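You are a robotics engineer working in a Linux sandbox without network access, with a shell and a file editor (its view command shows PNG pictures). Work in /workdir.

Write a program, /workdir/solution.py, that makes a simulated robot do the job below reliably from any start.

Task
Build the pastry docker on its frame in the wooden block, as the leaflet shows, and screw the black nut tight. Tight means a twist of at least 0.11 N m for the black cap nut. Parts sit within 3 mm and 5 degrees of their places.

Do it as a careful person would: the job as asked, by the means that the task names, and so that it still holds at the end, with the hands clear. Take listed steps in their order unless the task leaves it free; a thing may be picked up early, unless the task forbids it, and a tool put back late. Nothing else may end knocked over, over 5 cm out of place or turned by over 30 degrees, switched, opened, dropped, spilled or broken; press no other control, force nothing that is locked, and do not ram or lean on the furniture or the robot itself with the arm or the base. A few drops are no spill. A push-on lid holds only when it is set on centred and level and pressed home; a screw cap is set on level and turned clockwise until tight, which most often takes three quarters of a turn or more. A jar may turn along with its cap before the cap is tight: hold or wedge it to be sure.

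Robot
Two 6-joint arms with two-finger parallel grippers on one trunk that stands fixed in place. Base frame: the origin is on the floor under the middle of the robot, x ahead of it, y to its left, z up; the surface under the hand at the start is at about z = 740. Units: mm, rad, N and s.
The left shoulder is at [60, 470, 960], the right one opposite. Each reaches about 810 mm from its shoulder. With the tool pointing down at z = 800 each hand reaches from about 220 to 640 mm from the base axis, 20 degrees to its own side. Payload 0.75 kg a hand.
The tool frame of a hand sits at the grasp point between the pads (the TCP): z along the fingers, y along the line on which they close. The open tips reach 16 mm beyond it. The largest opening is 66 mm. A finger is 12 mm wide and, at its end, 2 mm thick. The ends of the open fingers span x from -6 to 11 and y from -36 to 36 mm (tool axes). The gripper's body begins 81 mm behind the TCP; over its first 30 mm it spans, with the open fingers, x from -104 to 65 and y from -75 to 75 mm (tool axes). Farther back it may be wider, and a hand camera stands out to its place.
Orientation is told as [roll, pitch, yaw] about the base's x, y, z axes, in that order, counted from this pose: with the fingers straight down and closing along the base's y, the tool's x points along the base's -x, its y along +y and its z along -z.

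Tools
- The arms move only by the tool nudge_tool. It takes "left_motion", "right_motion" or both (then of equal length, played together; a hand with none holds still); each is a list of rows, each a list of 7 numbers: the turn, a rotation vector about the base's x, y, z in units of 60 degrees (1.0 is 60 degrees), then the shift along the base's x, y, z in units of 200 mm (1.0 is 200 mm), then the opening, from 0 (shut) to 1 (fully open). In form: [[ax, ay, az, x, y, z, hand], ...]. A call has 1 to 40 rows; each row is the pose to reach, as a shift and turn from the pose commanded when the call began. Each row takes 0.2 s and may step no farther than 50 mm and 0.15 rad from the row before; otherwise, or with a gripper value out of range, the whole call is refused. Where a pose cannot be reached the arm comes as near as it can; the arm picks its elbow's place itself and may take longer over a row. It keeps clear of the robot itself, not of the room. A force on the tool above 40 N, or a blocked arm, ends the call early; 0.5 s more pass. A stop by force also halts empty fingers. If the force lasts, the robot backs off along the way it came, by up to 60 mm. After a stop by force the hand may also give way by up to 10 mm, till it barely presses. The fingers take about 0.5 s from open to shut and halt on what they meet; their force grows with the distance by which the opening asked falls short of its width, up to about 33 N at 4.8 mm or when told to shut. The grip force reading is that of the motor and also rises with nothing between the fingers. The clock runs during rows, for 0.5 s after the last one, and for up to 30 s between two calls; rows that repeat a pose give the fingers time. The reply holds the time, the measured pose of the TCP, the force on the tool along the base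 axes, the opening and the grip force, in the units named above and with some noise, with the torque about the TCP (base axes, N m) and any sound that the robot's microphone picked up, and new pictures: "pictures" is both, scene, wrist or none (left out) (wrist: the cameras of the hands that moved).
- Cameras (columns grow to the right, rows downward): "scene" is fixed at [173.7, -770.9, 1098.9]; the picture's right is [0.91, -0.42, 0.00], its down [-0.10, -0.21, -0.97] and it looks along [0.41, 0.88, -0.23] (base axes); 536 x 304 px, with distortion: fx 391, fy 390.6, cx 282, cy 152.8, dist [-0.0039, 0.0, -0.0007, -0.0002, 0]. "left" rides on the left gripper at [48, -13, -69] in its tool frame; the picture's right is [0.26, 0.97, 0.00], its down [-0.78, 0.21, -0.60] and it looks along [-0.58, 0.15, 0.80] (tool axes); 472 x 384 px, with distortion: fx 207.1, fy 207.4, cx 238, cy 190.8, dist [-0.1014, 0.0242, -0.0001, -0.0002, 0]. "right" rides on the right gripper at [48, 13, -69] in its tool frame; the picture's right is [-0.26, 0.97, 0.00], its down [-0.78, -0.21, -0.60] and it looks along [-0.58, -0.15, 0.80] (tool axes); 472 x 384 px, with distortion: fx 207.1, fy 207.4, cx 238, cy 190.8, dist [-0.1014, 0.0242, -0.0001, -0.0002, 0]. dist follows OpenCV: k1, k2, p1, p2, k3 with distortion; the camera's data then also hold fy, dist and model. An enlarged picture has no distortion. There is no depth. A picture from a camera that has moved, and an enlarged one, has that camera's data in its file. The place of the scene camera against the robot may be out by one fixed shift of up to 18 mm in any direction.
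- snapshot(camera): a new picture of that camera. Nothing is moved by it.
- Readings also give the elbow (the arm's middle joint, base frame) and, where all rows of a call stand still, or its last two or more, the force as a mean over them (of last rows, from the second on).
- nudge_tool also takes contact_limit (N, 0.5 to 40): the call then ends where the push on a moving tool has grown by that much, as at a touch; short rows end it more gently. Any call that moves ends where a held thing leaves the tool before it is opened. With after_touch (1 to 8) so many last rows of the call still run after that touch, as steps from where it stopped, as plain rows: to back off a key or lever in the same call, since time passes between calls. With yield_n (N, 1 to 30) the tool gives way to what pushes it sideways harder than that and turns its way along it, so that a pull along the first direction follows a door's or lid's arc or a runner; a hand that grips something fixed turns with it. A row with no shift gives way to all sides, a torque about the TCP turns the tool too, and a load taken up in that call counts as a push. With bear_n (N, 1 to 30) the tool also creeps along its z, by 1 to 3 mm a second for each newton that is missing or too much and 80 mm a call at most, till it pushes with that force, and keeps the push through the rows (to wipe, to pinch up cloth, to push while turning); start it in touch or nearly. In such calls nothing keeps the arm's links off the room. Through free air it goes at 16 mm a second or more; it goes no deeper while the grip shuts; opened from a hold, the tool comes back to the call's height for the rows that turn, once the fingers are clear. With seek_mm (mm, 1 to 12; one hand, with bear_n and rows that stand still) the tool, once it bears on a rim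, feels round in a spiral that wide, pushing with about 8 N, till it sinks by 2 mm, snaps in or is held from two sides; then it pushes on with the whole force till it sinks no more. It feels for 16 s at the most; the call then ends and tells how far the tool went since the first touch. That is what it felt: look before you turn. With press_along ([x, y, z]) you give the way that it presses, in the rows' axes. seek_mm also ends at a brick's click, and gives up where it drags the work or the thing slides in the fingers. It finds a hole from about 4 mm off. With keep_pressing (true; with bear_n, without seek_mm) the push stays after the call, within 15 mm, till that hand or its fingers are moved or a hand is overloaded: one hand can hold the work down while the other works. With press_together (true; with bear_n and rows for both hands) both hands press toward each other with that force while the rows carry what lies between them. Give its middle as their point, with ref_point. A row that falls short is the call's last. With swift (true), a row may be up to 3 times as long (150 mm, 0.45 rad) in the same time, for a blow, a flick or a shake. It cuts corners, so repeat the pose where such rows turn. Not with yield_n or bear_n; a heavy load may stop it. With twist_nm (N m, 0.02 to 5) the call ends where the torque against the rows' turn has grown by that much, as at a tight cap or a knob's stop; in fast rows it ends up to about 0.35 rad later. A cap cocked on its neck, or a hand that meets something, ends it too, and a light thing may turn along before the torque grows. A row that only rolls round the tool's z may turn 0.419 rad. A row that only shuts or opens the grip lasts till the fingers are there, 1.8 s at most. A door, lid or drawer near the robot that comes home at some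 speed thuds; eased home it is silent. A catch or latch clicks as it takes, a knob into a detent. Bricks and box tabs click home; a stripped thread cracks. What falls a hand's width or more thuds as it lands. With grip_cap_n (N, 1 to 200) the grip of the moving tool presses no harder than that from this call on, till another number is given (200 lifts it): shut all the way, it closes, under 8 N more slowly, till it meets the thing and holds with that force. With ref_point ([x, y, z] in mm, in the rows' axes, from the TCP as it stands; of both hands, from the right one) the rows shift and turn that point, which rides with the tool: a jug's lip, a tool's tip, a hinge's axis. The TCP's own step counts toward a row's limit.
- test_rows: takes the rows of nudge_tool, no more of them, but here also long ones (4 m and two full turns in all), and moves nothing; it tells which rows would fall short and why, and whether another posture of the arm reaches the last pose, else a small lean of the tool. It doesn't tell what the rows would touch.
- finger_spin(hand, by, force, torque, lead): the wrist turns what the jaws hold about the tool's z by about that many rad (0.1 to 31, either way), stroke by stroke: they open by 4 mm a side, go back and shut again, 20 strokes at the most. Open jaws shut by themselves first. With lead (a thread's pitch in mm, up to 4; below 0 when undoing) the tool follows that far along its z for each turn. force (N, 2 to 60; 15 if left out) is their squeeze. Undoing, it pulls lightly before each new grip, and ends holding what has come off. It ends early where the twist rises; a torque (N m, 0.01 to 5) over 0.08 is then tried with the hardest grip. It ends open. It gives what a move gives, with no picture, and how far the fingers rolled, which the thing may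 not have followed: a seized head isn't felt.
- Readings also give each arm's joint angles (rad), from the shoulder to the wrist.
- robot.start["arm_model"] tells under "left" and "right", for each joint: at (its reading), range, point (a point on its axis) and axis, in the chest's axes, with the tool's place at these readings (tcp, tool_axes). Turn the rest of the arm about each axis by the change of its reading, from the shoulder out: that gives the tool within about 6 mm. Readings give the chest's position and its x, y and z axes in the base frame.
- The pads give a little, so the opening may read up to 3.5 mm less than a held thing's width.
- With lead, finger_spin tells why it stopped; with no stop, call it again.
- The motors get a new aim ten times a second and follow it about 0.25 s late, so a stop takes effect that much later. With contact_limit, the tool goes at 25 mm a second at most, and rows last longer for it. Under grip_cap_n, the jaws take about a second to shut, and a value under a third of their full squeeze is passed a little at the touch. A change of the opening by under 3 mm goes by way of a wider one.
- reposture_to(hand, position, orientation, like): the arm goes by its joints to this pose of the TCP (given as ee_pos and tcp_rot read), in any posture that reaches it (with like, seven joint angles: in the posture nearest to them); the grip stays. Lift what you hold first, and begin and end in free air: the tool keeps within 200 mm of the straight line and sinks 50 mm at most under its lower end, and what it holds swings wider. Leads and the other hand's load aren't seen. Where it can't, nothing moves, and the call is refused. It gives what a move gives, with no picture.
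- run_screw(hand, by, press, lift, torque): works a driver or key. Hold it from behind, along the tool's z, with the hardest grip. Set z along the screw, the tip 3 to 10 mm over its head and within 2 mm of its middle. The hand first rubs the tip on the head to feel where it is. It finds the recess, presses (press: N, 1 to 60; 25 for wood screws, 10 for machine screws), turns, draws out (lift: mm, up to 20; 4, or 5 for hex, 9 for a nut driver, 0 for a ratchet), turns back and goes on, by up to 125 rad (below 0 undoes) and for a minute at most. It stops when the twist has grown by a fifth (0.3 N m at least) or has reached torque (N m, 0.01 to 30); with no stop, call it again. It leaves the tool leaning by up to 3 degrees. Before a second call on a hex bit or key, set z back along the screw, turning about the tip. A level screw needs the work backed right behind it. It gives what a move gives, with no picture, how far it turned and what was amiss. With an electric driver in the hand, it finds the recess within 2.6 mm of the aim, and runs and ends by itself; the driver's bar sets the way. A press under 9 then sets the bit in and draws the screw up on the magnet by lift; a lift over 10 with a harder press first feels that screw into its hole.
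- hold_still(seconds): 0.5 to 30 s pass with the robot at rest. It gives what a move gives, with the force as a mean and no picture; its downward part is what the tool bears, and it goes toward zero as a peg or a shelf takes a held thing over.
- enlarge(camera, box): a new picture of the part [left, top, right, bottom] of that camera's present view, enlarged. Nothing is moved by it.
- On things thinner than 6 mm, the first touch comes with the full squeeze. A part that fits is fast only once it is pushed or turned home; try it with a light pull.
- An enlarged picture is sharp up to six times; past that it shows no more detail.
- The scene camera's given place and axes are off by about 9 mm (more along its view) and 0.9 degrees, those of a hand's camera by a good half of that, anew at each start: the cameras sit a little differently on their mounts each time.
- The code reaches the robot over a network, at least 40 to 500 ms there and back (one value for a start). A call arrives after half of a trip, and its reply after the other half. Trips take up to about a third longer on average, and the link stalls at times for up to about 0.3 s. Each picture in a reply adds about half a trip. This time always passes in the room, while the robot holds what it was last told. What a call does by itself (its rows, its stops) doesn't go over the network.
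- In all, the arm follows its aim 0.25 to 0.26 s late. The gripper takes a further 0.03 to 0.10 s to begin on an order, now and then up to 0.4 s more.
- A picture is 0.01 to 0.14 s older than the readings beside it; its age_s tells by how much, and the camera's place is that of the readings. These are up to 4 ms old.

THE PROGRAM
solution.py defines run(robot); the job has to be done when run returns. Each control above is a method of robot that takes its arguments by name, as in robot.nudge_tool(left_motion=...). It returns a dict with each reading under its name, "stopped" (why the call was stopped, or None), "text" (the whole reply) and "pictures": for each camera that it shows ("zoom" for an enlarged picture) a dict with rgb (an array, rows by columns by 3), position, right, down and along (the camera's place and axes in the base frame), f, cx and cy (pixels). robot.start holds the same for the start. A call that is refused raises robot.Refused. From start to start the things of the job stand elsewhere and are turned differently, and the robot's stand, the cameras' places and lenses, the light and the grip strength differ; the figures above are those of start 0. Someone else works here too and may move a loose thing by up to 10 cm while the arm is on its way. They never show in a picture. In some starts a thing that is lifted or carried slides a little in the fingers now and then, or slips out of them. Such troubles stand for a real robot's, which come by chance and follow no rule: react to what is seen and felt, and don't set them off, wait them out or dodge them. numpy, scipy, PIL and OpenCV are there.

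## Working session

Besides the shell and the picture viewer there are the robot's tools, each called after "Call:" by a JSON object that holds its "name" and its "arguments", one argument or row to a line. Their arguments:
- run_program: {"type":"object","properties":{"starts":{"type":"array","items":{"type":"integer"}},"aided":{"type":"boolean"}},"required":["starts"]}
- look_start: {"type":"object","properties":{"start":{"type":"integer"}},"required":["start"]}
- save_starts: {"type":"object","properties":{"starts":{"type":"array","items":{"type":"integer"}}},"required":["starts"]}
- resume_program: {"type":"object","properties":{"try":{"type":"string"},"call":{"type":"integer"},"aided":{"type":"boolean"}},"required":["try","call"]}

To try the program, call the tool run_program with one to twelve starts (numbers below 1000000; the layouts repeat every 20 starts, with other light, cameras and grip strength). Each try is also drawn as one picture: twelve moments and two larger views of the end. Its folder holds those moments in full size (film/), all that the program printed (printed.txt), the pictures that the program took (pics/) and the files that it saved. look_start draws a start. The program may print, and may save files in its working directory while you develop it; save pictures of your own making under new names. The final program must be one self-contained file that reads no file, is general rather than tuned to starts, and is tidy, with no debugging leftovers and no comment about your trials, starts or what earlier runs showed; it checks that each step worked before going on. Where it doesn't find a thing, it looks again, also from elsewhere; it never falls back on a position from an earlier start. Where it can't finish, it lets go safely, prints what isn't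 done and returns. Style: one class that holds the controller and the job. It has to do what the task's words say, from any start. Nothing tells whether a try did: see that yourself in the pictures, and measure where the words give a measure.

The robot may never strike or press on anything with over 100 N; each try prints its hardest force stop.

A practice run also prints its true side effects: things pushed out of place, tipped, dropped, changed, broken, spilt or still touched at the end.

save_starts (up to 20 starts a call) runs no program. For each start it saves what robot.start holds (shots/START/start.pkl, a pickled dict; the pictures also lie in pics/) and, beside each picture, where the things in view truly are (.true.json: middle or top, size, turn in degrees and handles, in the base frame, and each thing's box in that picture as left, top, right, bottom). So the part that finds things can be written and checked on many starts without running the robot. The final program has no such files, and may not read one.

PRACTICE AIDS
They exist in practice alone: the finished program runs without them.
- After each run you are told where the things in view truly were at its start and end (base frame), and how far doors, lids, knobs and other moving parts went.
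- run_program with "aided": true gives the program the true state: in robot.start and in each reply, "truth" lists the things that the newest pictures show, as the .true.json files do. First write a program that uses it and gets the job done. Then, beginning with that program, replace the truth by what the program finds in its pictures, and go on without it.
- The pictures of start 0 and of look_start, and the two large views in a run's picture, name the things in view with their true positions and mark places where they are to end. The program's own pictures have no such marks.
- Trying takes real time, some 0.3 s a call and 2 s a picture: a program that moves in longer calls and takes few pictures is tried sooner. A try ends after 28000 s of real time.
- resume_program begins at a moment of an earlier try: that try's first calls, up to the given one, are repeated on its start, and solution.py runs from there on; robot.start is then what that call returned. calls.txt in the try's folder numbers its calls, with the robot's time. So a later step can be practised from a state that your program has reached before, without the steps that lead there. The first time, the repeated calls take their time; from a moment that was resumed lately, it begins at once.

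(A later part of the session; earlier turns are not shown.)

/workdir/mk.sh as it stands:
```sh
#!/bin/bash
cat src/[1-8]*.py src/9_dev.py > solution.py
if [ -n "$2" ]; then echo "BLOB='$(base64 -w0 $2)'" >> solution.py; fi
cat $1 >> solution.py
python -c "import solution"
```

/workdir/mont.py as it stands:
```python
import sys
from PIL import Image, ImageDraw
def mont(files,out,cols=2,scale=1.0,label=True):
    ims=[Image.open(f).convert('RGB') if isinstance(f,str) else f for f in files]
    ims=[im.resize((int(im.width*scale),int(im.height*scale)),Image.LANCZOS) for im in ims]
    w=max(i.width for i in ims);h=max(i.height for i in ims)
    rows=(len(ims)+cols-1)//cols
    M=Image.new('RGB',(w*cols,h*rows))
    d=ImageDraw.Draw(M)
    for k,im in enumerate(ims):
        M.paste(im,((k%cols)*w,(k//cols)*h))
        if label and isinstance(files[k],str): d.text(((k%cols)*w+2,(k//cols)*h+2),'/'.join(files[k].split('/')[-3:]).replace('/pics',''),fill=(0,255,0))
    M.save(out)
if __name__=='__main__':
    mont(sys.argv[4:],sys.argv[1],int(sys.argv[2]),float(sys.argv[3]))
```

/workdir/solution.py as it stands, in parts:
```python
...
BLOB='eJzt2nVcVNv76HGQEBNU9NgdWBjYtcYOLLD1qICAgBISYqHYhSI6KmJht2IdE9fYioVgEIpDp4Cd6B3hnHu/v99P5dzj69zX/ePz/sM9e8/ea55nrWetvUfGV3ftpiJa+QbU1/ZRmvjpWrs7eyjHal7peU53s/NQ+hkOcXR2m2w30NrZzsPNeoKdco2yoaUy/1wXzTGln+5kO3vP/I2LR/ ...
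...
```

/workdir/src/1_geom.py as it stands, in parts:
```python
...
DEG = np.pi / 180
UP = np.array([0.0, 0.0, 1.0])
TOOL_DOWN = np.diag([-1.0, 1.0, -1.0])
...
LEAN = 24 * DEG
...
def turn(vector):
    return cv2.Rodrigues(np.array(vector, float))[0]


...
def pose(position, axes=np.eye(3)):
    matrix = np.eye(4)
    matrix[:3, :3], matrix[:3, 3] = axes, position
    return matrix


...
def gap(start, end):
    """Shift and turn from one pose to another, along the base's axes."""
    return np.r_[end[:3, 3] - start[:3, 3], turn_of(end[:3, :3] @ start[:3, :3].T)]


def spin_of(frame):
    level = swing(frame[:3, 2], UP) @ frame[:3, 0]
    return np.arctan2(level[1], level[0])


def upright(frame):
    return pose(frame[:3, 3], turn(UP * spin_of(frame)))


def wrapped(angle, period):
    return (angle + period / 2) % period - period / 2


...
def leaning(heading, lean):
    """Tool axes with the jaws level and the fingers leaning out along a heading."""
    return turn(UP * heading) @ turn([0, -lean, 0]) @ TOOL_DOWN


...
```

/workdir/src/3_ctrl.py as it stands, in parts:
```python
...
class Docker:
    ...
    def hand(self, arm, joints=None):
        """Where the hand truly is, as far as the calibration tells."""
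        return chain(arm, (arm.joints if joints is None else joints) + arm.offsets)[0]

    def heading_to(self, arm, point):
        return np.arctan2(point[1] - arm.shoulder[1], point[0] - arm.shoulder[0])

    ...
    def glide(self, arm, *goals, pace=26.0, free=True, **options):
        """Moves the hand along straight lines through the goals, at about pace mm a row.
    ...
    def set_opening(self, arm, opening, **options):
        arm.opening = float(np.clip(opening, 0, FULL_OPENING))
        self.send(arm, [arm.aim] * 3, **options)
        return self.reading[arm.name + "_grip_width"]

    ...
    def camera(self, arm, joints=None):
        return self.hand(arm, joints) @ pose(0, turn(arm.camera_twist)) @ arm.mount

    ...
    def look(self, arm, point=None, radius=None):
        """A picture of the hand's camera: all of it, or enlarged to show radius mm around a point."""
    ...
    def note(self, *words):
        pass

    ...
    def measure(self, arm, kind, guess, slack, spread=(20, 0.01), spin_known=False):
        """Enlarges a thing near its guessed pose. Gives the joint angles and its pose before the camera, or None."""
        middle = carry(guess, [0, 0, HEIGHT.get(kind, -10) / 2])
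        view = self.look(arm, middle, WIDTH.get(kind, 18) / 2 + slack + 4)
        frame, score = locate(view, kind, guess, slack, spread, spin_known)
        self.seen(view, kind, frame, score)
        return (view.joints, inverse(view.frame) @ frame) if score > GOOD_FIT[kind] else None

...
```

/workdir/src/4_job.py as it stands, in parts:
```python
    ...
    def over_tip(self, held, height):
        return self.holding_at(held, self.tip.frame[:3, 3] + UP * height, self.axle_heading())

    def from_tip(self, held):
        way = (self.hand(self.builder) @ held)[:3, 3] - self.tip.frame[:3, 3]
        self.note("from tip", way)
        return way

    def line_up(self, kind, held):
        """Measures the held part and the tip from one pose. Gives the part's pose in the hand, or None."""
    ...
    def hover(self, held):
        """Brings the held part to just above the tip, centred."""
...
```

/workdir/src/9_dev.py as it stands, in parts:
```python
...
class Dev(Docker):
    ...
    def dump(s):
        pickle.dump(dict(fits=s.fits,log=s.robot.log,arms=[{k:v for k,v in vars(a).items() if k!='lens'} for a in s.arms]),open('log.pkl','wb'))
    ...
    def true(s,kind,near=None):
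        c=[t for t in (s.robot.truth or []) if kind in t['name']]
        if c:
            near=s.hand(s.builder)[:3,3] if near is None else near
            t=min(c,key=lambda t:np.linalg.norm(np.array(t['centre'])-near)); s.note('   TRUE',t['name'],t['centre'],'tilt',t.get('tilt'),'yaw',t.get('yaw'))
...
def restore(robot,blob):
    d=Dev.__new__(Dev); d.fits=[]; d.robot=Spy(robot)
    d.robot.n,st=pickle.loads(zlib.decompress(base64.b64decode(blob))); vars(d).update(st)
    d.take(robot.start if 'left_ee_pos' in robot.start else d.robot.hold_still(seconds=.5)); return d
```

View /workdir/v/a.png

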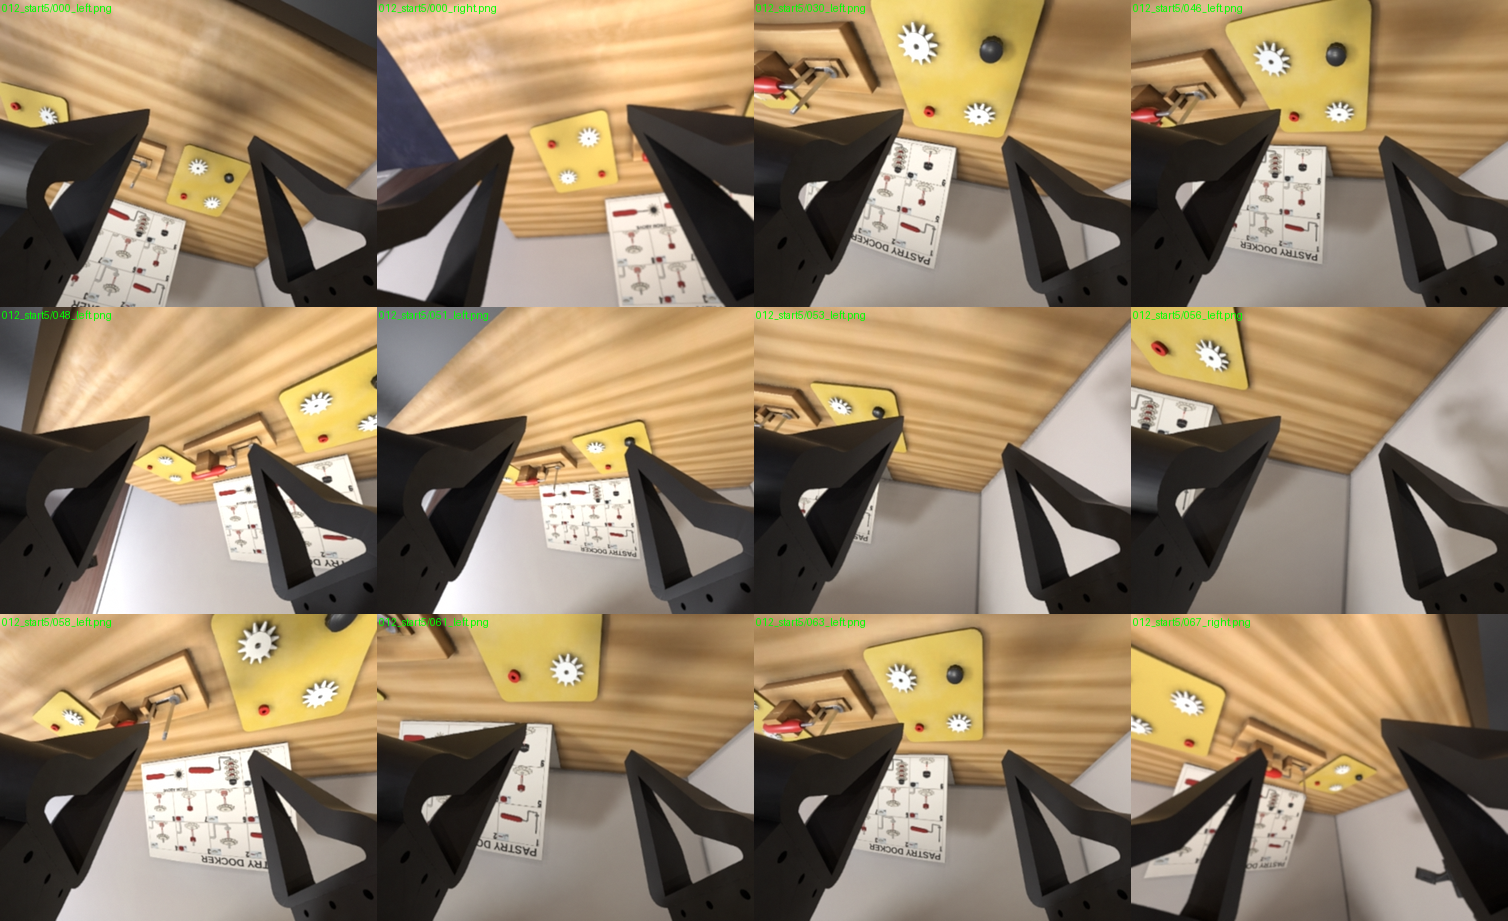

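```bash
cd /workdir && ls runs/012_start13/*.z runs/013_start13/*.z; cut -c1-200 runs/013_start13/printed.txt | tail -45; cat > x7.py <<'E'
def run(robot):
    d=restore(robot,BLOB); arm=d.builder
    def rd(tag): d.note(tag,'F',d.reading['left_wrist_force'],'T',d.reading['left_torque'],'w',d.reading['left_grip_width'])
    try:
        h0=d.heading_to(arm,d.tip.frame[:3,3]); H=[h0+45*DEG]
        d.axle_heading=lambda:H[0]
        held=d.line_up('nut',d.held)
        d.hover(held); rd('hover')
        for depth in(3,7,10):
            d.glide(arm,d.over_tip(held,-depth),pace=3,free=False); d.from_tip(held); rd(depth)
        z=d.from_tip(held)[2]
        H[0]=h0-45*DEG
        d.glide(arm,d.over_tip(held,z-4),free=False); d.from_tip(held); rd('turn')
        nut=d.hand(arm)@held
        def at(h,dz=0): return pose(nut[:3,3]+turn(UP*(h0+h*DEG))@[1.5,0,6.5+dz],leaning(h0+h*DEG,LEAN))
        for k in range(12):
            d.set_opening(arm,42)
            d.glide(arm,at(48))
            f=d.measure(arm,'nut',upright(nut),5,(6,.05)); d.true('nut')
            if f: nut=d.camera(arm,f[0])@f[1]; d.note('nut from tip',nut[:3,3]-d.tip.frame[:3,3],'spin',float(wrapped(spin_of(nut),36*DEG)/DEG),'hand off',gap(at(48),d.hand(arm))[:3])
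            d.set_opening(arm,0); rd('shut')
            s=d.glide(arm,at(-48,-2),free=False,twist_nm=0.15); rd('turned'); d.note('hand off',gap(at(-48),d.hand(arm))[:3],gap(at(-48),d.hand(arm))[3:]/DEG)
        d.set_opening(arm,42); d.look(arm,d.tip.frame[:3,3],35); d.true('nut')
    finally: d.dump()
E
./mk.sh x7.py runs/012_start13/state_294_nut.z
```

```text
runs/012_start13/state_050_axle.z
runs/012_start13/state_074_level0.z
runs/012_start13/state_098_level1.z
runs/012_start13/state_124_level2.z
runs/012_start13/state_163_level3.z
runs/012_start13/state_201_level4.z
runs/012_start13/state_241_level5.z
runs/012_start13/state_281_level6.z
runs/012_start13/state_294_nut.z
runs/013_start13/state_313_on.z
[296 464s] seen tip [520.9   70.17 869.61] axis [-0.58  0.18] score 0.89
[297 464s] seen nut [521.1   62.17 912.42] axis [0.06 1.77] score 0.52
[297 464s] held [ 3.63 -0.73  4.69] axis [-0.38  0.02 -0.93] width 24.3
[299 467s] from tip [-1.07 -0.17  0.95]
[300 469s] from tip [ 0.31 -1.27  4.38]
[301 470s] from tip [0.22 0.21 2.13]
[301 470s] hover F [3.8, -3.5, 0.4] T [-0.01, 0.01, 0.0] w 24.2
[302 471s] from tip [ 1.49 -0.21  0.89]
[302 471s] 3 F [0.9, -2.0, 2.3] T [0.07, 0.06, 0.0] w 24.2
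[303 473s] from tip [ 2.66 -1.02 -2.15]
[303 473s] 7 F [0.5, -0.2, 8.0] T [0.08, 0.13, 0.01] w 24.2
[304 475s] from tip [ 2.85 -1.16 -2.36]
[304 475s] 12 F [-2.6, 1.8, 8.5] T [0.14, 0.02, 0.03] w 24.2
[305 475s] seen nut [525.91  69.82 865.35] axis [-0.88  0.85] score 0.49
[305 475s] held [ 2.63 -0.37  7.45] axis [-0.38  0.02 -0.93] width 24.2
[305 475s] from tip [ 4.82 -0.65 -4.51]
[305 475s]    TRUE black cap nut [536.0, 70.0, 870.0] tilt 2 yaw -70.0
[305 475s] from tip [ 2.85 -1.16 -2.36]
[306 478s] from tip [ 2.09 -0.49 -2.07]
[306 478s] turn F [2.8, -2.6, 3.5] T [-0.06, 0.1, 0.04] w 24.2
[307 478s] seen nut [525.03  69.51 865.6 ] axis [-0.23  0.4 ] score 0.56
[307 478s] held [2.66 0.06 7.66] axis [-0.38  0.02 -0.92] width 24.2
[307 478s]    TRUE black cap nut [535.0, 70.0, 870.0] tilt 2 yaw -100.0
[308 482s] from tip [ 2.25 -0.45 -2.8 ]
[308 482s] turn F [-5.9, 4.5, 2.2] T [-0.15, 0.23, 0.09] w 24.2
[309 482s] seen nut [524.12  68.07 864.78] axis [0.08 1.74] score 0.54
[309 482s] held [ 2.54 -0.18  7.64] axis [-0.36  0.04 -0.93] width 24.2
[309 482s]    TRUE black cap nut [535.0, 69.0, 870.0] tilt 1 yaw -130.0
[310 485s] from tip [ 2.44  0.08 -2.91]
[310 485s] turn F [-2.9, 2.8, 3.4] T [0.02, 0.18, 0.06] w 24.2
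[311 485s] seen nut [523.28  67.76 864.96] axis [0.42 1.87] score 0.52
[311 485s] held [ 2.72 -0.04  7.23] axis [-0.35  0.03 -0.93] width 24.2
[311 485s]    TRUE black cap nut [535.0, 69.0, 870.0] tilt 1 yaw -160.0
[313 487s]    TRUE black cap nut [535.0, 69.0, 870.0] tilt 1 yaw -160.0
```

Call:
{"name": "resume_program", "arguments": {
  "try": "012_start13",
  "call": 294,
  "aided": true
}}

```text
start 13: the program ran to its end; ended at 635 s after 72 calls; force stops 0; side effects: none; picture: runs/014_start13/film.png
truly, at the start (base frame, mm): spiked wheel middle [508.0, 210.0, 754.0], turned -90.0 degrees; red spacer middle [626.0, -200.0, 754.0], turned -90.0 degrees; spiked wheel middle [511.0, -210.0, 754.0], turned -78.0 degrees; red spacer middle [621.0, 205.0, 754.0], turned -90.0 degrees; spiked wheel middle [616.0, 292.0, 754.0], turned -70.0 degrees; red spacer middle [506.0, -298.0, 754.0], turned -90.0 degrees; spiked wheel middle [616.0, -290.0, 754.0], turned -83.0 degrees; black cap nut middle [511.0, 298.0, 757.0], turned -90.0 degrees; docker frame middle [536.0, -13.0, 817.0], turned -90.0 degrees; wooden assembly block middle [536.0, 0.0, 783.0], turned -90.0 degrees; yellow cutting board middle [566.0, -250.0, 744.0], turned -90.0 degrees
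truly, at the end (base frame, mm): spiked wheel middle [536.0, 67.0, 789.0], turned -120.0 degrees; red spacer middle [598.0, 62.0, 745.0], turned 35.0 degrees; spiked wheel middle [209.0, -130.0, 745.0], turned -48.0 degrees; spiked wheel middle [537.0, 68.0, 809.0], turned -140.0 degrees; red spacer middle [673.0, 34.0, 745.0], turned 161.0 degrees; spiked wheel middle [582.0, 17.0, 773.0], turned 102.0 degrees; black cap nut middle [537.0, 68.0, 866.0], turned 134.0 degrees; docker frame middle [537.0, -11.0, 817.0], turned -90.0 degrees; wooden assembly block middle [537.0, 3.0, 783.0], turned -89.0 degrees; yellow cutting board middle [566.0, 250.0, 744.0], turned -90.0 degrees; docker leaflet middle [809.0, 19.0, 873.0], turned -95.0 degrees; yellow cutting board middle [566.0, -250.0, 744.0], turned -90.0 degrees
4
[337 562s]    TRUE black cap nut [536.0, 68.0, 868.0] tilt 2 yaw -12.0
[337 562s] nut from tip [ 3.78 -2.31 -4.83] spin -14.05 hand off [-0.19  0.99  0.22]
[338 564s] shut F [-0.4, 0.4, 1.6] T [0.21, 0.19, 0.02] w 24.5
[339 569s] turned F [-4.3, 2.8, 1.0] T [-0.07, -0.06, 0.05] w 24.4
[339 569s] hand off [ 0.46  0.74 -0.34] [ 0.34 -0.08  0.12]
[342 574s] seen nut [524.37  67.77 864.6 ] axis [-1.2   0.12] score 0.45
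[342 574s]    TRUE black cap nut [536.0, 68.0, 868.0] tilt 1 yaw -107.0
[342 574s] nut from tip [ 3.9  -2.27 -5.08] spin 9.29 hand off [-0.33 -0.32  0.38]
[343 577s] shut F [-1.0, 3.2, 1.2] T [0.06, 0.05, -0.04] w 24.6
[344 582s] turned F [-5.7, 3.2, 0.5] T [0.06, 0.09, 0.06] w 24.6
[344 582s] hand off [ 0.88  0.46 -0.38] [0.05 0.06 0.33]
[347 588s] seen nut [526.5   67.66 863.47] axis [-1.96  0.34] score 0.42
[347 588s]    TRUE black cap nut [536.0, 68.0, 867.0] tilt 1 yaw 158.0
[347 588s] nut from tip [ 6.03 -2.39 -6.21] spin -4.83 hand off [-2.37  0.53  1.54]
[348 590s] shut F [-4.1, 4.8, 0.8] T [-0.14, -0.04, 0.02] w 24.6
[349 594s] turned F [-8.1, 5.7, 3.6] T [0.03, 0.37, 0.04] w 24.6
[349 594s] hand off [-0.63 -0.19  0.74] [0.06 0.1  0.54]
[352 600s] seen nut [526.86  67.34 863.3 ] axis [-2.1   0.08] score 0.54
[352 600s]    TRUE black cap nut [537.0, 67.0, 867.0] tilt 1 yaw 63.0
[352 600s] nut from tip [ 6.38 -2.71 -6.38] spin -12.98 hand off [ 0.31 -0.12  0.07]
[353 602s] shut F [0.8, 0.1, 3.1] T [0.14, 0.11, 0.0] w 24.9
[354 607s] turned F [-6.0, 2.8, 1.0] T [0.01, 0.05, 0.11] w 24.9
[354 607s] hand off [-1.37 -2.02 -0.63] [ 0.13 -0.3   0.05]
[357 613s] seen nut [526.28  67.79 862.88] axis [-2.12 -0.05] score 0.43
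[357 613s]    TRUE black cap nut [536.0, 67.0, 867.0] tilt 1 yaw -34.0
[357 613s] nut from tip [ 5.8  -2.26 -6.8 ] spin 14.41 hand off [ 0.29 -0.51  0.31]
[358 615s] shut F [-1.5, 2.4, 0.5] T [0.0, 0.09, -0.04] w 24.5
[359 620s] turned F [-3.1, 1.0, 1.6] T [0.17, 0.29, 0.01] w 24.5
[359 620s] hand off [ 0.02 -1.19 -0.68] [ 0.12 -0.04  0.21]
[362 626s] seen nut [526.17  68.37 863.25] axis [-1.49  0.26] score 0.47
[362 626s]    TRUE black cap nut [537.0, 68.0, 867.0] tilt 1 yaw -130.0
[362 626s] nut from tip [ 5.7  -1.67 -6.43] spin -11.97 hand off [-0.14 -0.46 -0.89]
[363 628s] shut F [-1.0, 1.9, 0.4] T [0.05, 0.12, -0.02] w 24.4
[364 633s] turned F [-5.1, 2.6, -0.5] T [-0.05, -0.07, 0.03] w 24.3
[364 633s] hand off [-1.07 -0.77 -1.34] [ 0.23 -0.04  0.33]
[366 635s]    TRUE black cap nut [537.0, 68.0, 866.0] tilt 0 yaw 134.0
```

```bash
cd /workdir && cut -c1-200 runs/014_start13/printed.txt | head -80; python mont.py v/a.png 4 0.8 runs/014_start13/fit_3[0-6]*nut.jpg
```

```text
[296 464s] seen tip [520.48  70.05 869.68] axis [-0.64  0.16] score 0.85
[297 464s] seen nut [521.47  62.38 911.72] axis [-0.01  1.39] score 0.48
[297 464s] held [ 3.44 -0.54  5.05] axis [-0.38  0.01 -0.92] width 24.1
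[299 468s] from tip [-1.66  0.98  0.43]
[300 469s] from tip [ 0.19 -0.73  4.31]
[300 469s] hover F [-1.4, 1.5, -0.4] T [0.01, -0.01, -0.03] w 24.1
[301 471s] from tip [-0.15 -0.15 -3.47]
[301 471s] 3 F [0.4, -0.3, 2.8] T [-0.1, 0.13, 0.02] w 24.5
[302 472s] from tip [ 2.02 -0.27 -3.41]
[302 472s] 7 F [1.7, -2.7, 7.3] T [-0.09, 0.08, 0.02] w 24.5
[303 474s] from tip [ 2.13 -0.41 -3.42]
[303 474s] 10 F [-0.3, 0.7, 6.1] T [0.13, 0.03, 0.0] w 24.5
[303 474s] from tip [ 2.13 -0.41 -3.42]
[304 478s] from tip [ 0.75  0.14 -4.18]
[304 478s] turn F [-3.7, 3.0, -0.6] T [-0.12, -0.05, 0.08] w 24.5
[307 484s] seen nut [521.23  69.11 866.48] axis [-1.35  0.6 ] score 0.52
[307 484s]    TRUE black cap nut [533.0, 69.0, 870.0] tilt 1 yaw -158.0
[307 484s] nut from tip [ 0.76 -0.94 -3.21] spin -9.02 hand off [ 1.49 -0.3   1.02]
[308 486s] shut F [-3.8, 4.6, -0.6] T [-0.08, -0.04, -0.01] w 24.4
[309 491s] turned F [-2.6, 0.9, 0.1] T [0.11, 0.2, 0.03] w 24.4
[309 491s] hand off [0.32 0.12 0.15] [0.1  0.02 0.18]
[312 497s] seen nut [520.89  69.5  866.52] axis [-1.45  1.05] score 0.53
[312 497s]    TRUE black cap nut [533.0, 70.0, 869.0] tilt 0 yaw 106.0
[312 497s] nut from tip [ 0.42 -0.55 -3.17] spin -15.73 hand off [0.62 0.14 1.26]
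[313 499s] shut F [-4.5, 4.3, 0.4] T [-0.07, -0.04, 0.01] w 24.4
[314 504s] turned F [-3.3, 2.0, 0.7] T [0.07, 0.11, 0.06] w 24.4
[314 504s] hand off [ 1.03 -0.07  0.66] [-0.06 -0.2   0.45]
[317 510s] seen nut [521.58  69.27 865.81] axis [-1.93  0.63] score 0.52
[317 510s]    TRUE black cap nut [533.0, 70.0, 869.0] tilt 0 yaw 11.0
[317 510s] nut from tip [ 1.1  -0.78 -3.87] spin 8.82 hand off [-1.16 -0.31  0.98]
[318 512s] shut F [1.1, 1.8, 2.0] T [0.16, 0.12, 0.02] w 25.0
[319 516s] turned F [-6.0, 3.6, 2.0] T [-0.02, 0.08, 0.05] w 25.0
[319 516s] hand off [1.28 1.29 0.32] [0.22 0.07 0.44]
[322 522s] seen nut [523.07  69.81 865.45] axis [-1.07 -0.47] score 0.48
[322 522s]    TRUE black cap nut [534.0, 69.0, 869.0] tilt 1 yaw -84.0
[322 522s] nut from tip [ 2.59 -0.24 -4.23] spin -6.19 hand off [-1.02 -1.92  1.15]
[323 524s] shut F [-2.6, 3.0, 0.0] T [0.04, 0.07, -0.07] w 24.4
[324 530s] turned F [-5.6, 3.7, 1.7] T [0.06, 0.08, 0.07] w 24.4
[324 530s] hand off [ 0.68 -0.46  0.48] [0.1  0.06 0.33]
[327 535s] seen nut [523.24  67.91 865.32] axis [-1.21  0.55] score 0.51
[327 535s]    TRUE black cap nut [535.0, 68.0, 869.0] tilt 1 yaw -179.0
[327 535s] nut from tip [ 2.76 -2.14 -4.36] spin -1.05 hand off [0.1  0.92 0.65]
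[328 537s] shut F [0.8, 0.8, 3.0] T [0.24, 0.11, 0.02] w 24.7
[329 542s] turned F [-6.5, 2.9, 1.2] T [0.08, 0.03, 0.03] w 24.7
[329 542s] hand off [0.38 0.35 0.47] [-0.06 -0.15  0.37]
[332 548s] seen nut [524.68  68.66 864.18] axis [-2.04 -0.05] score 0.48
[332 548s]    TRUE black cap nut [535.0, 68.0, 868.0] tilt 1 yaw 85.0
[332 548s] nut from tip [ 4.21 -1.39 -5.5 ] spin 14.82 hand off [-1.5  -0.25  1.98]
[333 550s] shut F [0.4, -0.3, 2.1] T [0.07, 0.13, -0.03] w 24.4
[334 556s] turned F [-5.8, 2.8, 2.2] T [-0.07, 0.09, 0.04] w 24.5
[334 556s] hand off [ 0.43 -0.42  1.07] [-0.02  0.16  0.22]
[337 562s] seen nut [524.26  67.74 864.86] axis [-0.33  0.26] score 0.44
[337 562s]    TRUE black cap nut [536.0, 68.0, 868.0] tilt 2 yaw -12.0
[337 562s] nut from tip [ 3.78 -2.31 -4.83] spin -14.05 hand off [-0.19  0.99  0.22]
[338 564s] shut F [-0.4, 0.4, 1.6] T [0.21, 0.19, 0.02] w 24.5
[339 569s] turned F [-4.3, 2.8, 1.0] T [-0.07, -0.06, 0.05] w 24.4
[339 569s] hand off [ 0.46  0.74 -0.34] [ 0.34 -0.08  0.12]
[342 574s] seen nut [524.37  67.77 864.6 ] axis [-1.2   0.12] score 0.45
[342 574s]    TRUE black cap nut [536.0, 68.0, 868.0] tilt 1 yaw -107.0
[342 574s] nut from tip [ 3.9  -2.27 -5.08] spin 9.29 hand off [-0.33 -0.32  0.38]
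[343 577s] shut F [-1.0, 3.2, 1.2] T [0.06, 0.05, -0.04] w 24.6
[344 582s] turned F [-5.7, 3.2, 0.5] T [0.06, 0.09, 0.06] w 24.6
[344 582s] hand off [ 0.88  0.46 -0.38] [0.05 0.06 0.33]
[347 588s] seen nut [526.5   67.66 863.47] axis [-1.96  0.34] score 0.42
[347 588s]    TRUE black cap nut [536.0, 68.0, 867.0] tilt 1 yaw 158.0
[347 588s] nut from tip [ 6.03 -2.39 -6.21] spin -4.83 hand off [-2.37  0.53  1.54]
[348 590s] shut F [-4.1, 4.8, 0.8] T [-0.14, -0.04, 0.02] w 24.6
[349 594s] turned F [-8.1, 5.7, 3.6] T [0.03, 0.37, 0.04] w 24.6
[349 594s] hand off [-0.63 -0.19  0.74] [0.06 0.1  0.54]
[352 600s] seen nut [526.86  67.34 863.3 ] axis [-2.1   0.08] score 0.54
[352 600s]    TRUE black cap nut [537.0, 67.0, 867.0] tilt 1 yaw 63.0
[352 600s] nut from tip [ 6.38 -2.71 -6.38] spin -12.98 hand off [ 0.31 -0.12  0.07]
[353 602s] shut F [0.8, 0.1, 3.1] T [0.14, 0.11, 0.0] w 24.9
[354 607s] turned F [-6.0, 2.8, 1.0] T [0.01, 0.05, 0.11] w 24.9
[354 607s] hand off [-1.37 -2.02 -0.63] [ 0.13 -0.3   0.05]
[357 613s] seen nut [526.28  67.79 862.88] axis [-2.12 -0.05] score 0.43
[357 613s]    TRUE black cap nut [536.0, 67.0, 867.0] tilt 1 yaw -34.0
[357 613s] nut from tip [ 5.8  -2.26 -6.8 ] spin 14.41 hand off [ 0.29 -0.51  0.31]
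[358 615s] shut F [-1.5, 2.4, 0.5] T [0.0, 0.09, -0.04] w 24.5
[359 620s] turned F [-3.1, 1.0, 1.6] T [0.17, 0.29, 0.01] w 24.5
```

View /workdir/v/a.png

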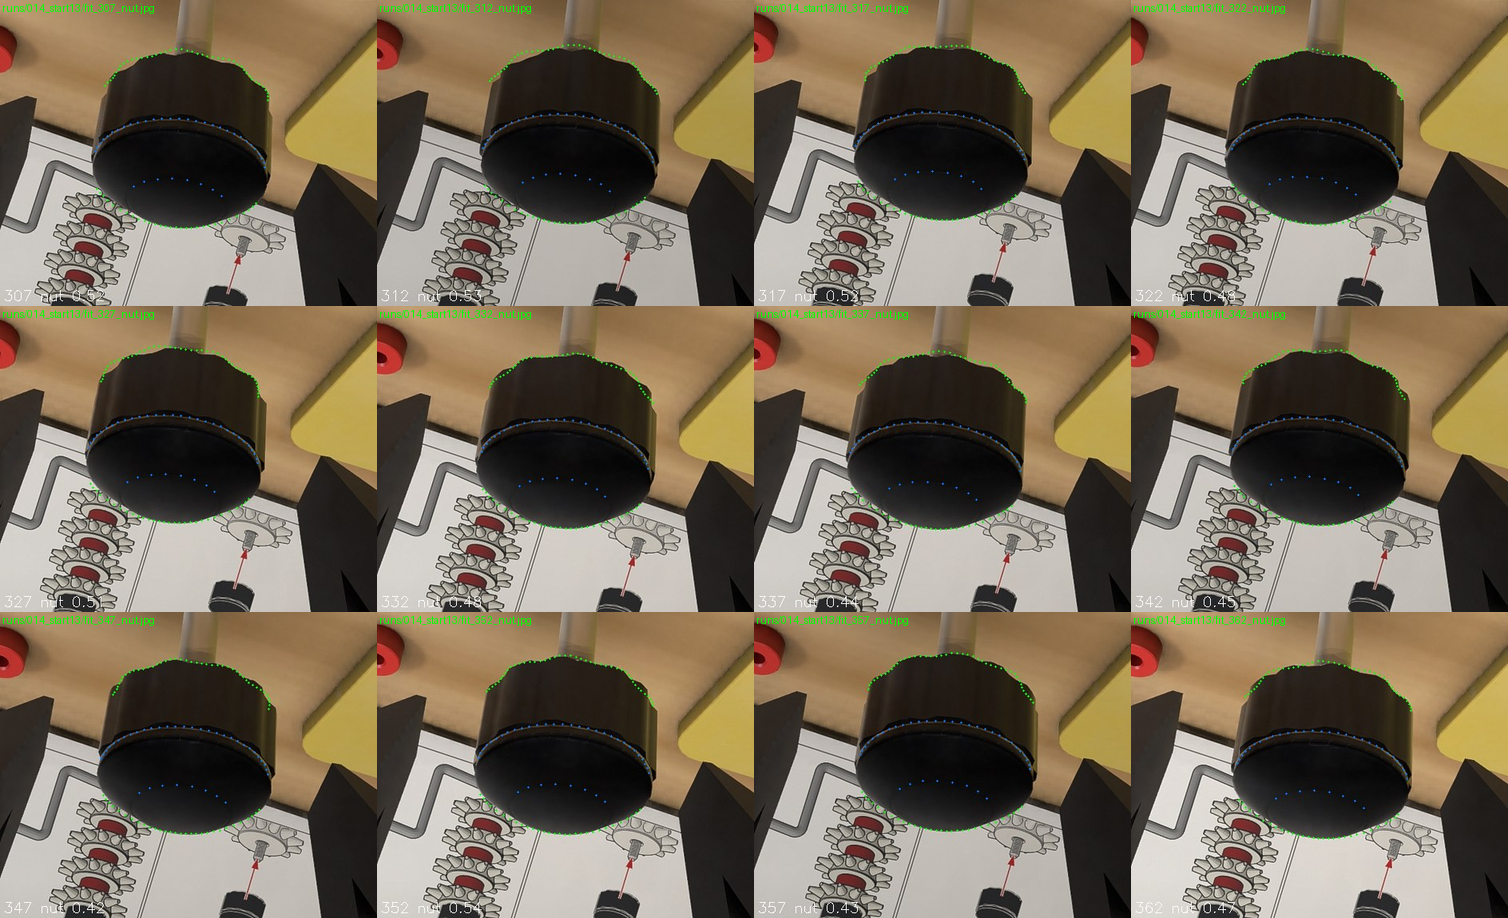

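```bash
cd /workdir && cat > x7.py <<'E'
def run(robot):
    d=restore(robot,BLOB); arm=d.builder
    def rd(tag): d.note(tag,'F',d.reading['left_wrist_force'],'T',d.reading['left_torque'],'w',d.reading['left_grip_width'],d.reading['left_finger_force'])
    try:
        h0=d.heading_to(arm,d.tip.frame[:3,3]); H=[h0+45*DEG]
        d.axle_heading=lambda:H[0]
        held=d.line_up('nut',d.held)
        d.hover(held); rd('hover')
        for depth in(3,7,10):
            d.glide(arm,d.over_tip(held,-depth),pace=3,free=False); d.from_tip(held); rd(depth)
        z=d.from_tip(held)[2]
        H[0]=h0-45*DEG
        d.glide(arm,d.over_tip(held,z-4),free=False); d.from_tip(held); rd('turn')
        nut=d.hand(arm)@held
        def at(h,dz=0): return pose(nut[:3,3]+turn(UP*(h0+h*DEG))@[1.5,0,6.5+dz],leaning(h0+h*DEG,LEAN))
        def now(): return (spin_of(d.hand(arm)@pose(0,TOOL_DOWN))-h0)/DEG
        for k in range(42):
            d.set_opening(arm,38)
            d.glide(arm,at(50),pace=33)
            if k%2==0:
                f=d.measure(arm,'nut',upright(nut),5,(6,.05)); d.true('nut')
                if f: nut=d.camera(arm,f[0])@f[1]; d.note('nut from tip',nut[:3,3]-d.tip.frame[:3,3])
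            d.set_opening(arm,0,grip_cap_n=15)
            s=d.glide(arm,at(-50,-1),free=False,twist_nm=0.13); rd('turned %.1f'%now())
            if s: break
        d.look(arm,nut[:3,3],30); d.true('nut')
        for cap in(15,200):
            d.set_opening(arm,38); d.glide(arm,at(30),pace=33)
            f=d.measure(arm,'nut',upright(nut),5,(6,.05)); d.true('nut')
            if f: nut=d.camera(arm,f[0])@f[1]; d.note('nut from tip',nut[:3,3]-d.tip.frame[:3,3])
            d.set_opening(arm,0,grip_cap_n=cap); rd('shut')
            for j in range(1,15):
                d.glide(arm,at(30-3*j),free=False,pace=5); rd('step %d at %.1f'%(30-3*j,now()))
                if j%2==0: d.look(arm,nut[:3,3],30); d.true('nut')
        d.set_opening(arm,42); d.look(arm,d.tip.frame[:3,3],35); d.true('nut')
    finally: d.dump()
E
./mk.sh x7.py runs/012_start13/state_294_nut.z
```

```text
(no output)
```

Call:
{"name": "resume_program", "arguments": {
  "try": "012_start13",
  "call": 294,
  "aided": true
}}

```text
start 13: the program ran to its end; ended at 805 s after 158 calls; force stops 0; side effects: none; picture: runs/015_start13/film.png
truly, at the start (base frame, mm): spiked wheel middle [508.0, 210.0, 754.0], turned -90.0 degrees; red spacer middle [626.0, -200.0, 754.0], turned -90.0 degrees; spiked wheel middle [511.0, -210.0, 754.0], turned -78.0 degrees; red spacer middle [621.0, 205.0, 754.0], turned -90.0 degrees; spiked wheel middle [616.0, 292.0, 754.0], turned -70.0 degrees; red spacer middle [506.0, -298.0, 754.0], turned -90.0 degrees; spiked wheel middle [616.0, -290.0, 754.0], turned -83.0 degrees; black cap nut middle [511.0, 298.0, 757.0], turned -90.0 degrees; docker frame middle [536.0, -13.0, 817.0], turned -90.0 degrees; wooden assembly block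 middle [536.0, 0.0, 783.0], turned -90.0 degrees; yellow cutting board middle [566.0, -250.0, 744.0], turned -90.0 degrees
truly, at the end (base frame, mm): spiked wheel middle [539.0, 69.0, 789.0], turned -124.0 degrees; red spacer middle [598.0, 62.0, 745.0], turned 35.0 degrees; spiked wheel middle [209.0, -130.0, 745.0], turned -48.0 degrees; red spacer middle [539.0, 69.0, 799.0], turned -130.0 degrees; spiked wheel middle [539.0, 69.0, 809.0], turned -144.0 degrees; red spacer middle [673.0, 34.0, 745.0], turned 161.0 degrees; spiked wheel middle [580.0, 15.0, 773.0], turned 98.0 degrees; black cap nut middle [540.0, 69.0, 864.0], turned -74.0 degrees; docker frame middle [532.0, -9.0, 817.0], turned -95.0 degrees; wooden assembly block middle [533.0, 4.0, 783.0], turned -94.0 degrees; yellow cutting board middle [566.0, 250.0, 744.0], turned -90.0 degrees; docker leaflet middle [809.0, 19.0, 873.0], turned -95.0 degrees; yellow cutting board middle [566.0, -250.0, 744.0], turned -90.0 degrees
.16] w 24.8 15.5
[419 763s]    TRUE black cap nut [535.0, 68.0, 864.0] tilt 2 yaw -68.0
[420 765s] step -3 at -2.3 F [0.7, 0.2, 0.3] T [0.04, 0.04, 0.12] w 24.8 16.0
[421 766s] step -6 at -5.5 F [-3.1, 1.6, 0.4] T [-0.03, -0.06, 0.07] w 24.7 15.2
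[422 766s]    TRUE black cap nut [535.0, 68.0, 864.0] tilt 2 yaw -68.0
[423 769s] step -9 at -8.6 F [-1.1, 1.3, 0.7] T [0.05, 0.07, 0.04] w 24.7 14.7
[424 770s] step -12 at -11.1 F [-3.3, 2.5, 0.1] T [-0.02, -0.04, 0.15] w 24.7 15.1
[425 770s]    TRUE black cap nut [535.0, 68.0, 864.0] tilt 2 yaw -68.0
[428 774s] seen nut [523.57  68.78 860.33] axis [-0.55 -0.24] score 0.56
[428 774s]    TRUE black cap nut [535.0, 68.0, 864.0] tilt 2 yaw -68.0
[428 774s] nut from tip [ 2.98 -1.26 -9.28]
[429 776s] shut F [-1.8, 3.1, 0.8] T [0.11, -0.1, 0.1] w 24.7 33.0
[430 778s] step 27 at 28.0 F [-1.2, 1.5, 3.8] T [0.04, 0.08, 0.24] w 24.7 32.7
[431 780s] step 24 at 24.9 F [1.1, -2.7, -1.0] T [-0.05, 0.03, 0.22] w 24.5 32.6
[432 780s]    TRUE black cap nut [536.0, 68.0, 864.0] tilt 2 yaw -68.0
[433 782s] step 21 at 21.9 F [2.0, -2.5, 0.3] T [0.07, 0.02, 0.23] w 24.5 32.9
[434 784s] step 18 at 18.7 F [-0.1, -2.3, -0.7] T [-0.02, -0.11, 0.29] w 24.4 32.5
[435 784s]    TRUE black cap nut [535.0, 68.0, 864.0] tilt 2 yaw -68.0
[436 786s] step 15 at 16.5 F [1.3, -2.4, 1.3] T [-0.04, 0.12, 0.33] w 24.4 32.9
[437 788s] step 12 at 13.3 F [3.4, -3.0, -0.3] T [-0.08, -0.08, 0.47] w 24.5 33.4
[438 788s]    TRUE black cap nut [538.0, 68.0, 864.0] tilt 2 yaw -70.0
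[439 790s] step 9 at 10.4 F [3.3, -2.8, 0.4] T [-0.09, -0.01, 0.46] w 24.5 32.8
[440 791s] step 6 at 7.2 F [3.0, -3.0, -0.5] T [-0.09, -0.02, 0.41] w 24.5 32.9
[441 791s]    TRUE black cap nut [539.0, 69.0, 864.0] tilt 2 yaw -72.0
[442 793s] step 3 at 4.4 F [2.2, -3.4, 0.2] T [-0.08, -0.05, 0.39] w 24.6 32.8
[443 795s] step 0 at 1.4 F [-1.0, 0.5, -2.7] T [-0.01, -0.02, 0.38] w 24.6 33.4
[444 795s]    TRUE black cap nut [539.0, 69.0, 864.0] tilt 2 yaw -73.0
[445 797s] step -3 at -1.6 F [-1.5, 2.5, -0.2] T [-0.06, 0.01, 0.36] w 24.6 33.0
[446 799s] step -6 at -4.7 F [-2.2, 1.3, 0.1] T [-0.08, 0.02, 0.33] w 24.6 32.9
[447 799s]    TRUE black cap nut [540.0, 69.0, 864.0] tilt 2 yaw -74.0
[448 801s] step -9 at -8.2 F [-1.2, 0.7, 0.2] T [0.05, -0.06, 0.26] w 24.5 33.3
[449 803s] step -12 at -11.1 F [-1.6, 1.2, 0.7] T [0.04, -0.04, 0.24] w 24.7 32.5
[450 803s]    TRUE black cap nut [541.0, 68.0, 865.0] tilt 2 yaw -74.0
[452 805s]    TRUE black cap nut [540.0, 69.0, 864.0] tilt 1 yaw -74.0
```

```bash
cd /workdir && cut -c1-250 runs/015_start13/printed.txt | grep -v "seen nut" | sed -n '8,110p'
```

```text
[301 471s] 7 F [0.5, 0.3, 5.5] T [-0.03, 0.06, -0.02] w 24.4 32.8
[302 472s] from tip [ 2.32 -0.49 -4.74]
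[302 472s] 10 F [2.3, -1.1, 7.6] T [0.03, 0.06, 0.0] w 24.4 32.6
[302 472s] from tip [ 2.32 -0.49 -4.74]
[303 476s] from tip [ 0.93 -1.83 -5.37]
[303 476s] turn F [-5.1, 2.8, 2.0] T [0.1, 0.11, 0.04] w 24.5 32.7
[306 482s]    TRUE black cap nut [532.0, 69.0, 870.0] tilt 0 yaw -157.0
[306 482s] nut from tip [ 1.35 -0.82 -4.35]
[308 489s] turned -50.0 F [-3.2, 1.5, 0.3] T [0.07, 0.06, 0.03] w 24.8 12.4
[312 501s] turned -49.9 F [-3.5, 1.1, 0.3] T [-0.03, -0.02, 0.07] w 25.0 15.8
[315 507s]    TRUE black cap nut [533.0, 69.0, 869.0] tilt 1 yaw 4.0
[315 507s] nut from tip [ 1.42 -0.94 -4.14]
[317 514s] turned -49.7 F [-4.5, 3.2, 0.4] T [0.01, -0.04, 0.05] w 25.1 12.3
[321 526s] turned -49.9 F [-4.1, 0.8, 0.1] T [-0.04, -0.18, 0.04] w 24.8 12.8
[324 531s]    TRUE black cap nut [532.0, 69.0, 868.0] tilt 1 yaw 164.0
[324 531s] nut from tip [ 0.38 -0.62 -4.22]
[326 538s] turned -50.0 F [-3.3, 4.0, -0.6] T [-0.02, -0.09, 0.07] w 25.2 12.6
[330 550s] turned -50.0 F [-5.2, 2.9, -0.5] T [0.02, -0.01, 0.04] w 25.1 15.8
[333 555s]    TRUE black cap nut [532.0, 69.0, 868.0] tilt 0 yaw -35.0
[333 555s] nut from tip [ 0.85 -0.28 -5.86]
[335 563s] turned -50.0 F [-3.0, 1.0, 0.6] T [0.06, 0.0, 0.06] w 24.7 12.1
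[339 575s] turned -49.9 F [-5.3, 2.7, 1.2] T [0.0, -0.01, 0.08] w 25.0 16.3
[342 580s]    TRUE black cap nut [532.0, 69.0, 867.0] tilt 0 yaw 126.0
[342 580s] nut from tip [ 1.26 -0.13 -6.56]
[344 587s] turned -49.7 F [-3.4, 3.5, -0.1] T [0.01, -0.03, 0.02] w 25.0 16.6
[348 600s] turned -50.0 F [-4.9, 1.6, 0.0] T [0.01, -0.01, 0.1] w 24.9 12.9
[351 605s]    TRUE black cap nut [532.0, 69.0, 867.0] tilt 0 yaw -73.0
[351 605s] nut from tip [ 1.46 -0.51 -7.48]
[353 612s] turned -50.0 F [-4.7, 2.0, 0.3] T [0.05, 0.02, 0.09] w 24.7 16.1
[357 624s] turned -50.0 F [-4.9, 1.0, 0.2] T [-0.03, -0.06, 0.09] w 25.0 16.2
[360 630s]    TRUE black cap nut [531.0, 69.0, 866.0] tilt 0 yaw 88.0
[360 630s] nut from tip [ 1.15 -0.36 -7.72]
[362 637s] turned -50.0 F [-4.8, 1.6, 1.0] T [0.01, 0.0, 0.01] w 24.6 16.1
[366 649s] turned -50.1 F [-3.6, 1.7, -0.9] T [0.02, -0.02, 0.05] w 25.0 12.1
[369 654s]    TRUE black cap nut [532.0, 69.0, 866.0] tilt 0 yaw -112.0
[369 654s] nut from tip [ 1.54 -0.13 -8.1 ]
[371 662s] turned -49.9 F [-4.4, 2.5, 0.6] T [-0.02, -0.07, 0.04] w 25.2 13.0
[375 674s] turned -50.1 F [-5.2, 2.2, 0.7] T [-0.01, -0.09, 0.06] w 24.9 12.7
[378 680s]    TRUE black cap nut [532.0, 69.0, 865.0] tilt 0 yaw 48.0
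[378 680s] nut from tip [ 1.5  -0.47 -9.06]
[380 687s] turned -50.0 F [-3.7, 2.0, -0.1] T [-0.04, -0.01, 0.07] w 24.8 15.8
[384 698s] turned -50.0 F [-4.8, 3.2, 0.2] T [0.02, 0.05, 0.08] w 25.2 12.5
[387 704s]    TRUE black cap nut [531.0, 69.0, 865.0] tilt 0 yaw -151.0
[387 704s] nut from tip [ 0.93 -0.6  -9.48]
[389 711s] turned -49.9 F [-4.0, 2.1, 1.4] T [0.03, -0.05, 0.07] w 24.7 12.7
[393 723s] turned -49.6 F [-2.5, 1.5, -0.3] T [-0.07, -0.1, 0.05] w 24.3 15.7
[396 728s]    TRUE black cap nut [531.0, 69.0, 864.0] tilt 0 yaw 11.0
[396 728s] nut from tip [ 0.38 -0.74 -9.88]
  [398] STOPPED nudge_tool stopped in row 17 (left hand): the torque grew by the amount asked; the commanded pose is now the measured one
  [398] nudge_tool: stopped in row 17 (left hand): the torque grew by the amount asked; the commanded pose is now the measured one
[399 736s] turned -40.7 F [-2.2, 1.1, -0.3] T [-0.11, -0.06, -0.08] w 24.5 15.3
[400 736s]    TRUE black cap nut [533.0, 69.0, 864.0] tilt 1 yaw -67.0
[403 741s]    TRUE black cap nut [533.0, 69.0, 864.0] tilt 1 yaw -67.0
[403 741s] nut from tip [ 0.86 -0.72 -9.15]
[404 744s] shut F [-1.8, 1.5, 2.0] T [-0.07, -0.05, 0.0] w 25.2 12.8
[405 746s] step 27 at 27.4 F [1.4, -2.7, -1.3] T [0.01, -0.05, 0.05] w 24.8 16.0
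[406 747s] step 24 at 24.3 F [3.6, -4.0, -0.5] T [0.01, -0.01, 0.11] w 24.7 15.4
[407 747s]    TRUE black cap nut [533.0, 68.0, 864.0] tilt 1 yaw -67.0
[408 749s] step 21 at 21.5 F [4.3, -4.2, -0.4] T [0.02, 0.01, 0.17] w 24.8 15.1
[409 751s] step 18 at 18.5 F [4.5, -4.6, -0.1] T [0.04, -0.03, 0.2] w 24.8 14.4
[410 751s]    TRUE black cap nut [534.0, 68.0, 864.0] tilt 1 yaw -67.0
[411 753s] step 15 at 15.8 F [4.0, -3.5, 0.3] T [0.02, -0.03, 0.24] w 24.8 15.8
[412 755s] step 12 at 12.8 F [3.9, -3.5, 1.6] T [0.02, 0.03, 0.24] w 24.7 15.8
[413 755s]    TRUE black cap nut [535.0, 68.0, 864.0] tilt 2 yaw -68.0
[414 757s] step 9 at 10.0 F [1.5, -3.1, -1.5] T [-0.03, -0.07, 0.23] w 25.0 16.2
[415 759s] step 6 at 6.8 F [2.5, -3.8, -0.7] T [0.08, 0.03, 0.2] w 25.3 16.4
[416 759s]    TRUE black cap nut [535.0, 69.0, 864.0] tilt 2 yaw -68.0
[417 761s] step 3 at 3.6 F [2.4, -2.3, -1.7] T [0.07, 0.03, 0.19] w 24.8 15.9
[418 763s] step 0 at 0.5 F [0.0, 0.7, -0.1] T [-0.01, -0.07, 0.16] w 24.8 15.5
[419 763s]    TRUE black cap nut [535.0, 68.0, 864.0] tilt 2 yaw -68.0
[420 765s] step -3 at -2.3 F [0.7, 0.2, 0.3] T [0.04, 0.04, 0.12] w 24.8 16.0
[421 766s] step -6 at -5.5 F [-3.1, 1.6, 0.4] T [-0.03, -0.06, 0.07] w 24.7 15.2
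[422 766s]    TRUE black cap nut [535.0, 68.0, 864.0] tilt 2 yaw -68.0
[423 769s] step -9 at -8.6 F [-1.1, 1.3, 0.7] T [0.05, 0.07, 0.04] w 24.7 14.7
[424 770s] step -12 at -11.1 F [-3.3, 2.5, 0.1] T [-0.02, -0.04, 0.15] w 24.7 15.1
[425 770s]    TRUE black cap nut [535.0, 68.0, 864.0] tilt 2 yaw -68.0
[428 774s]    TRUE black cap nut [535.0, 68.0, 864.0] tilt 2 yaw -68.0
[428 774s] nut from tip [ 2.98 -1.26 -9.28]
[429 776s] shut F [-1.8, 3.1, 0.8] T [0.11, -0.1, 0.1] w 24.7 33.0
[430 778s] step 27 at 28.0 F [-1.2, 1.5, 3.8] T [0.04, 0.08, 0.24] w 24.7 32.7
[431 780s] step 24 at 24.9 F [1.1, -2.7, -1.0] T [-0.05, 0.03, 0.22] w 24.5 32.6
[432 780s]    TRUE black cap nut [536.0, 68.0, 864.0] tilt 2 yaw -68.0
[433 782s] step 21 at 21.9 F [2.0, -2.5, 0.3] T [0.07, 0.02, 0.23] w 24.5 32.9
[434 784s] step 18 at 18.7 F [-0.1, -2.3, -0.7] T [-0.02, -0.11, 0.29] w 24.4 32.5
[435 784s]    TRUE black cap nut [535.0, 68.0, 864.0] tilt 2 yaw -68.0
[436 786s] step 15 at 16.5 F [1.3, -2.4, 1.3] T [-0.04, 0.12, 0.33] w 24.4 32.9
[437 788s] step 12 at 13.3 F [3.4, -3.0, -0.3] T [-0.08, -0.08, 0.47] w 24.5 33.4
[438 788s]    TRUE black cap nut [538.0, 68.0, 864.0] tilt 2 yaw -70.0
[439 790s] step 9 at 10.4 F [3.3, -2.8, 0.4] T [-0.09, -0.01, 0.46] w 24.5 32.8
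[440 791s] step 6 at 7.2 F [3.0, -3.0, -0.5] T [-0.09, -0.02, 0.41] w 24.5 32.9
[441 791s]    TRUE black cap nut [539.0, 69.0, 864.0] tilt 2 yaw -72.0
[442 793s] step 3 at 4.4 F [2.2, -3.4, 0.2] T [-0.08, -0.05, 0.39] w 24.6 32.8
[443 795s] step 0 at 1.4 F [-1.0, 0.5, -2.7] T [-0.01, -0.02, 0.38] w 24.6 33.4
[444 795s]    TRUE black cap nut [539.0, 69.0, 864.0] tilt 2 yaw -73.0
[445 797s] step -3 at -1.6 F [-1.5, 2.5, -0.2] T [-0.06, 0.01, 0.36] w 24.6 33.0
[446 799s] step -6 at -4.7 F [-2.2, 1.3, 0.1] T [-0.08, 0.02, 0.33] w 24.6 32.9
[447 799s]    TRUE black cap nut [540.0, 69.0, 864.0] tilt 2 yaw -74.0
[448 801s] step -9 at -8.2 F [-1.2, 0.7, 0.2] T [0.05, -0.06, 0.26] w 24.5 33.3
[449 803s] step -12 at -11.1 F [-1.6, 1.2, 0.7] T [0.04, -0.04, 0.24] w 24.7 32.5
[450 803s]    TRUE black cap nut [541.0, 68.0, 865.0] tilt 2 yaw -74.0
[452 805s]    TRUE black cap nut [540.0, 69.0, 864.0] tilt 1 yaw -74.0
```

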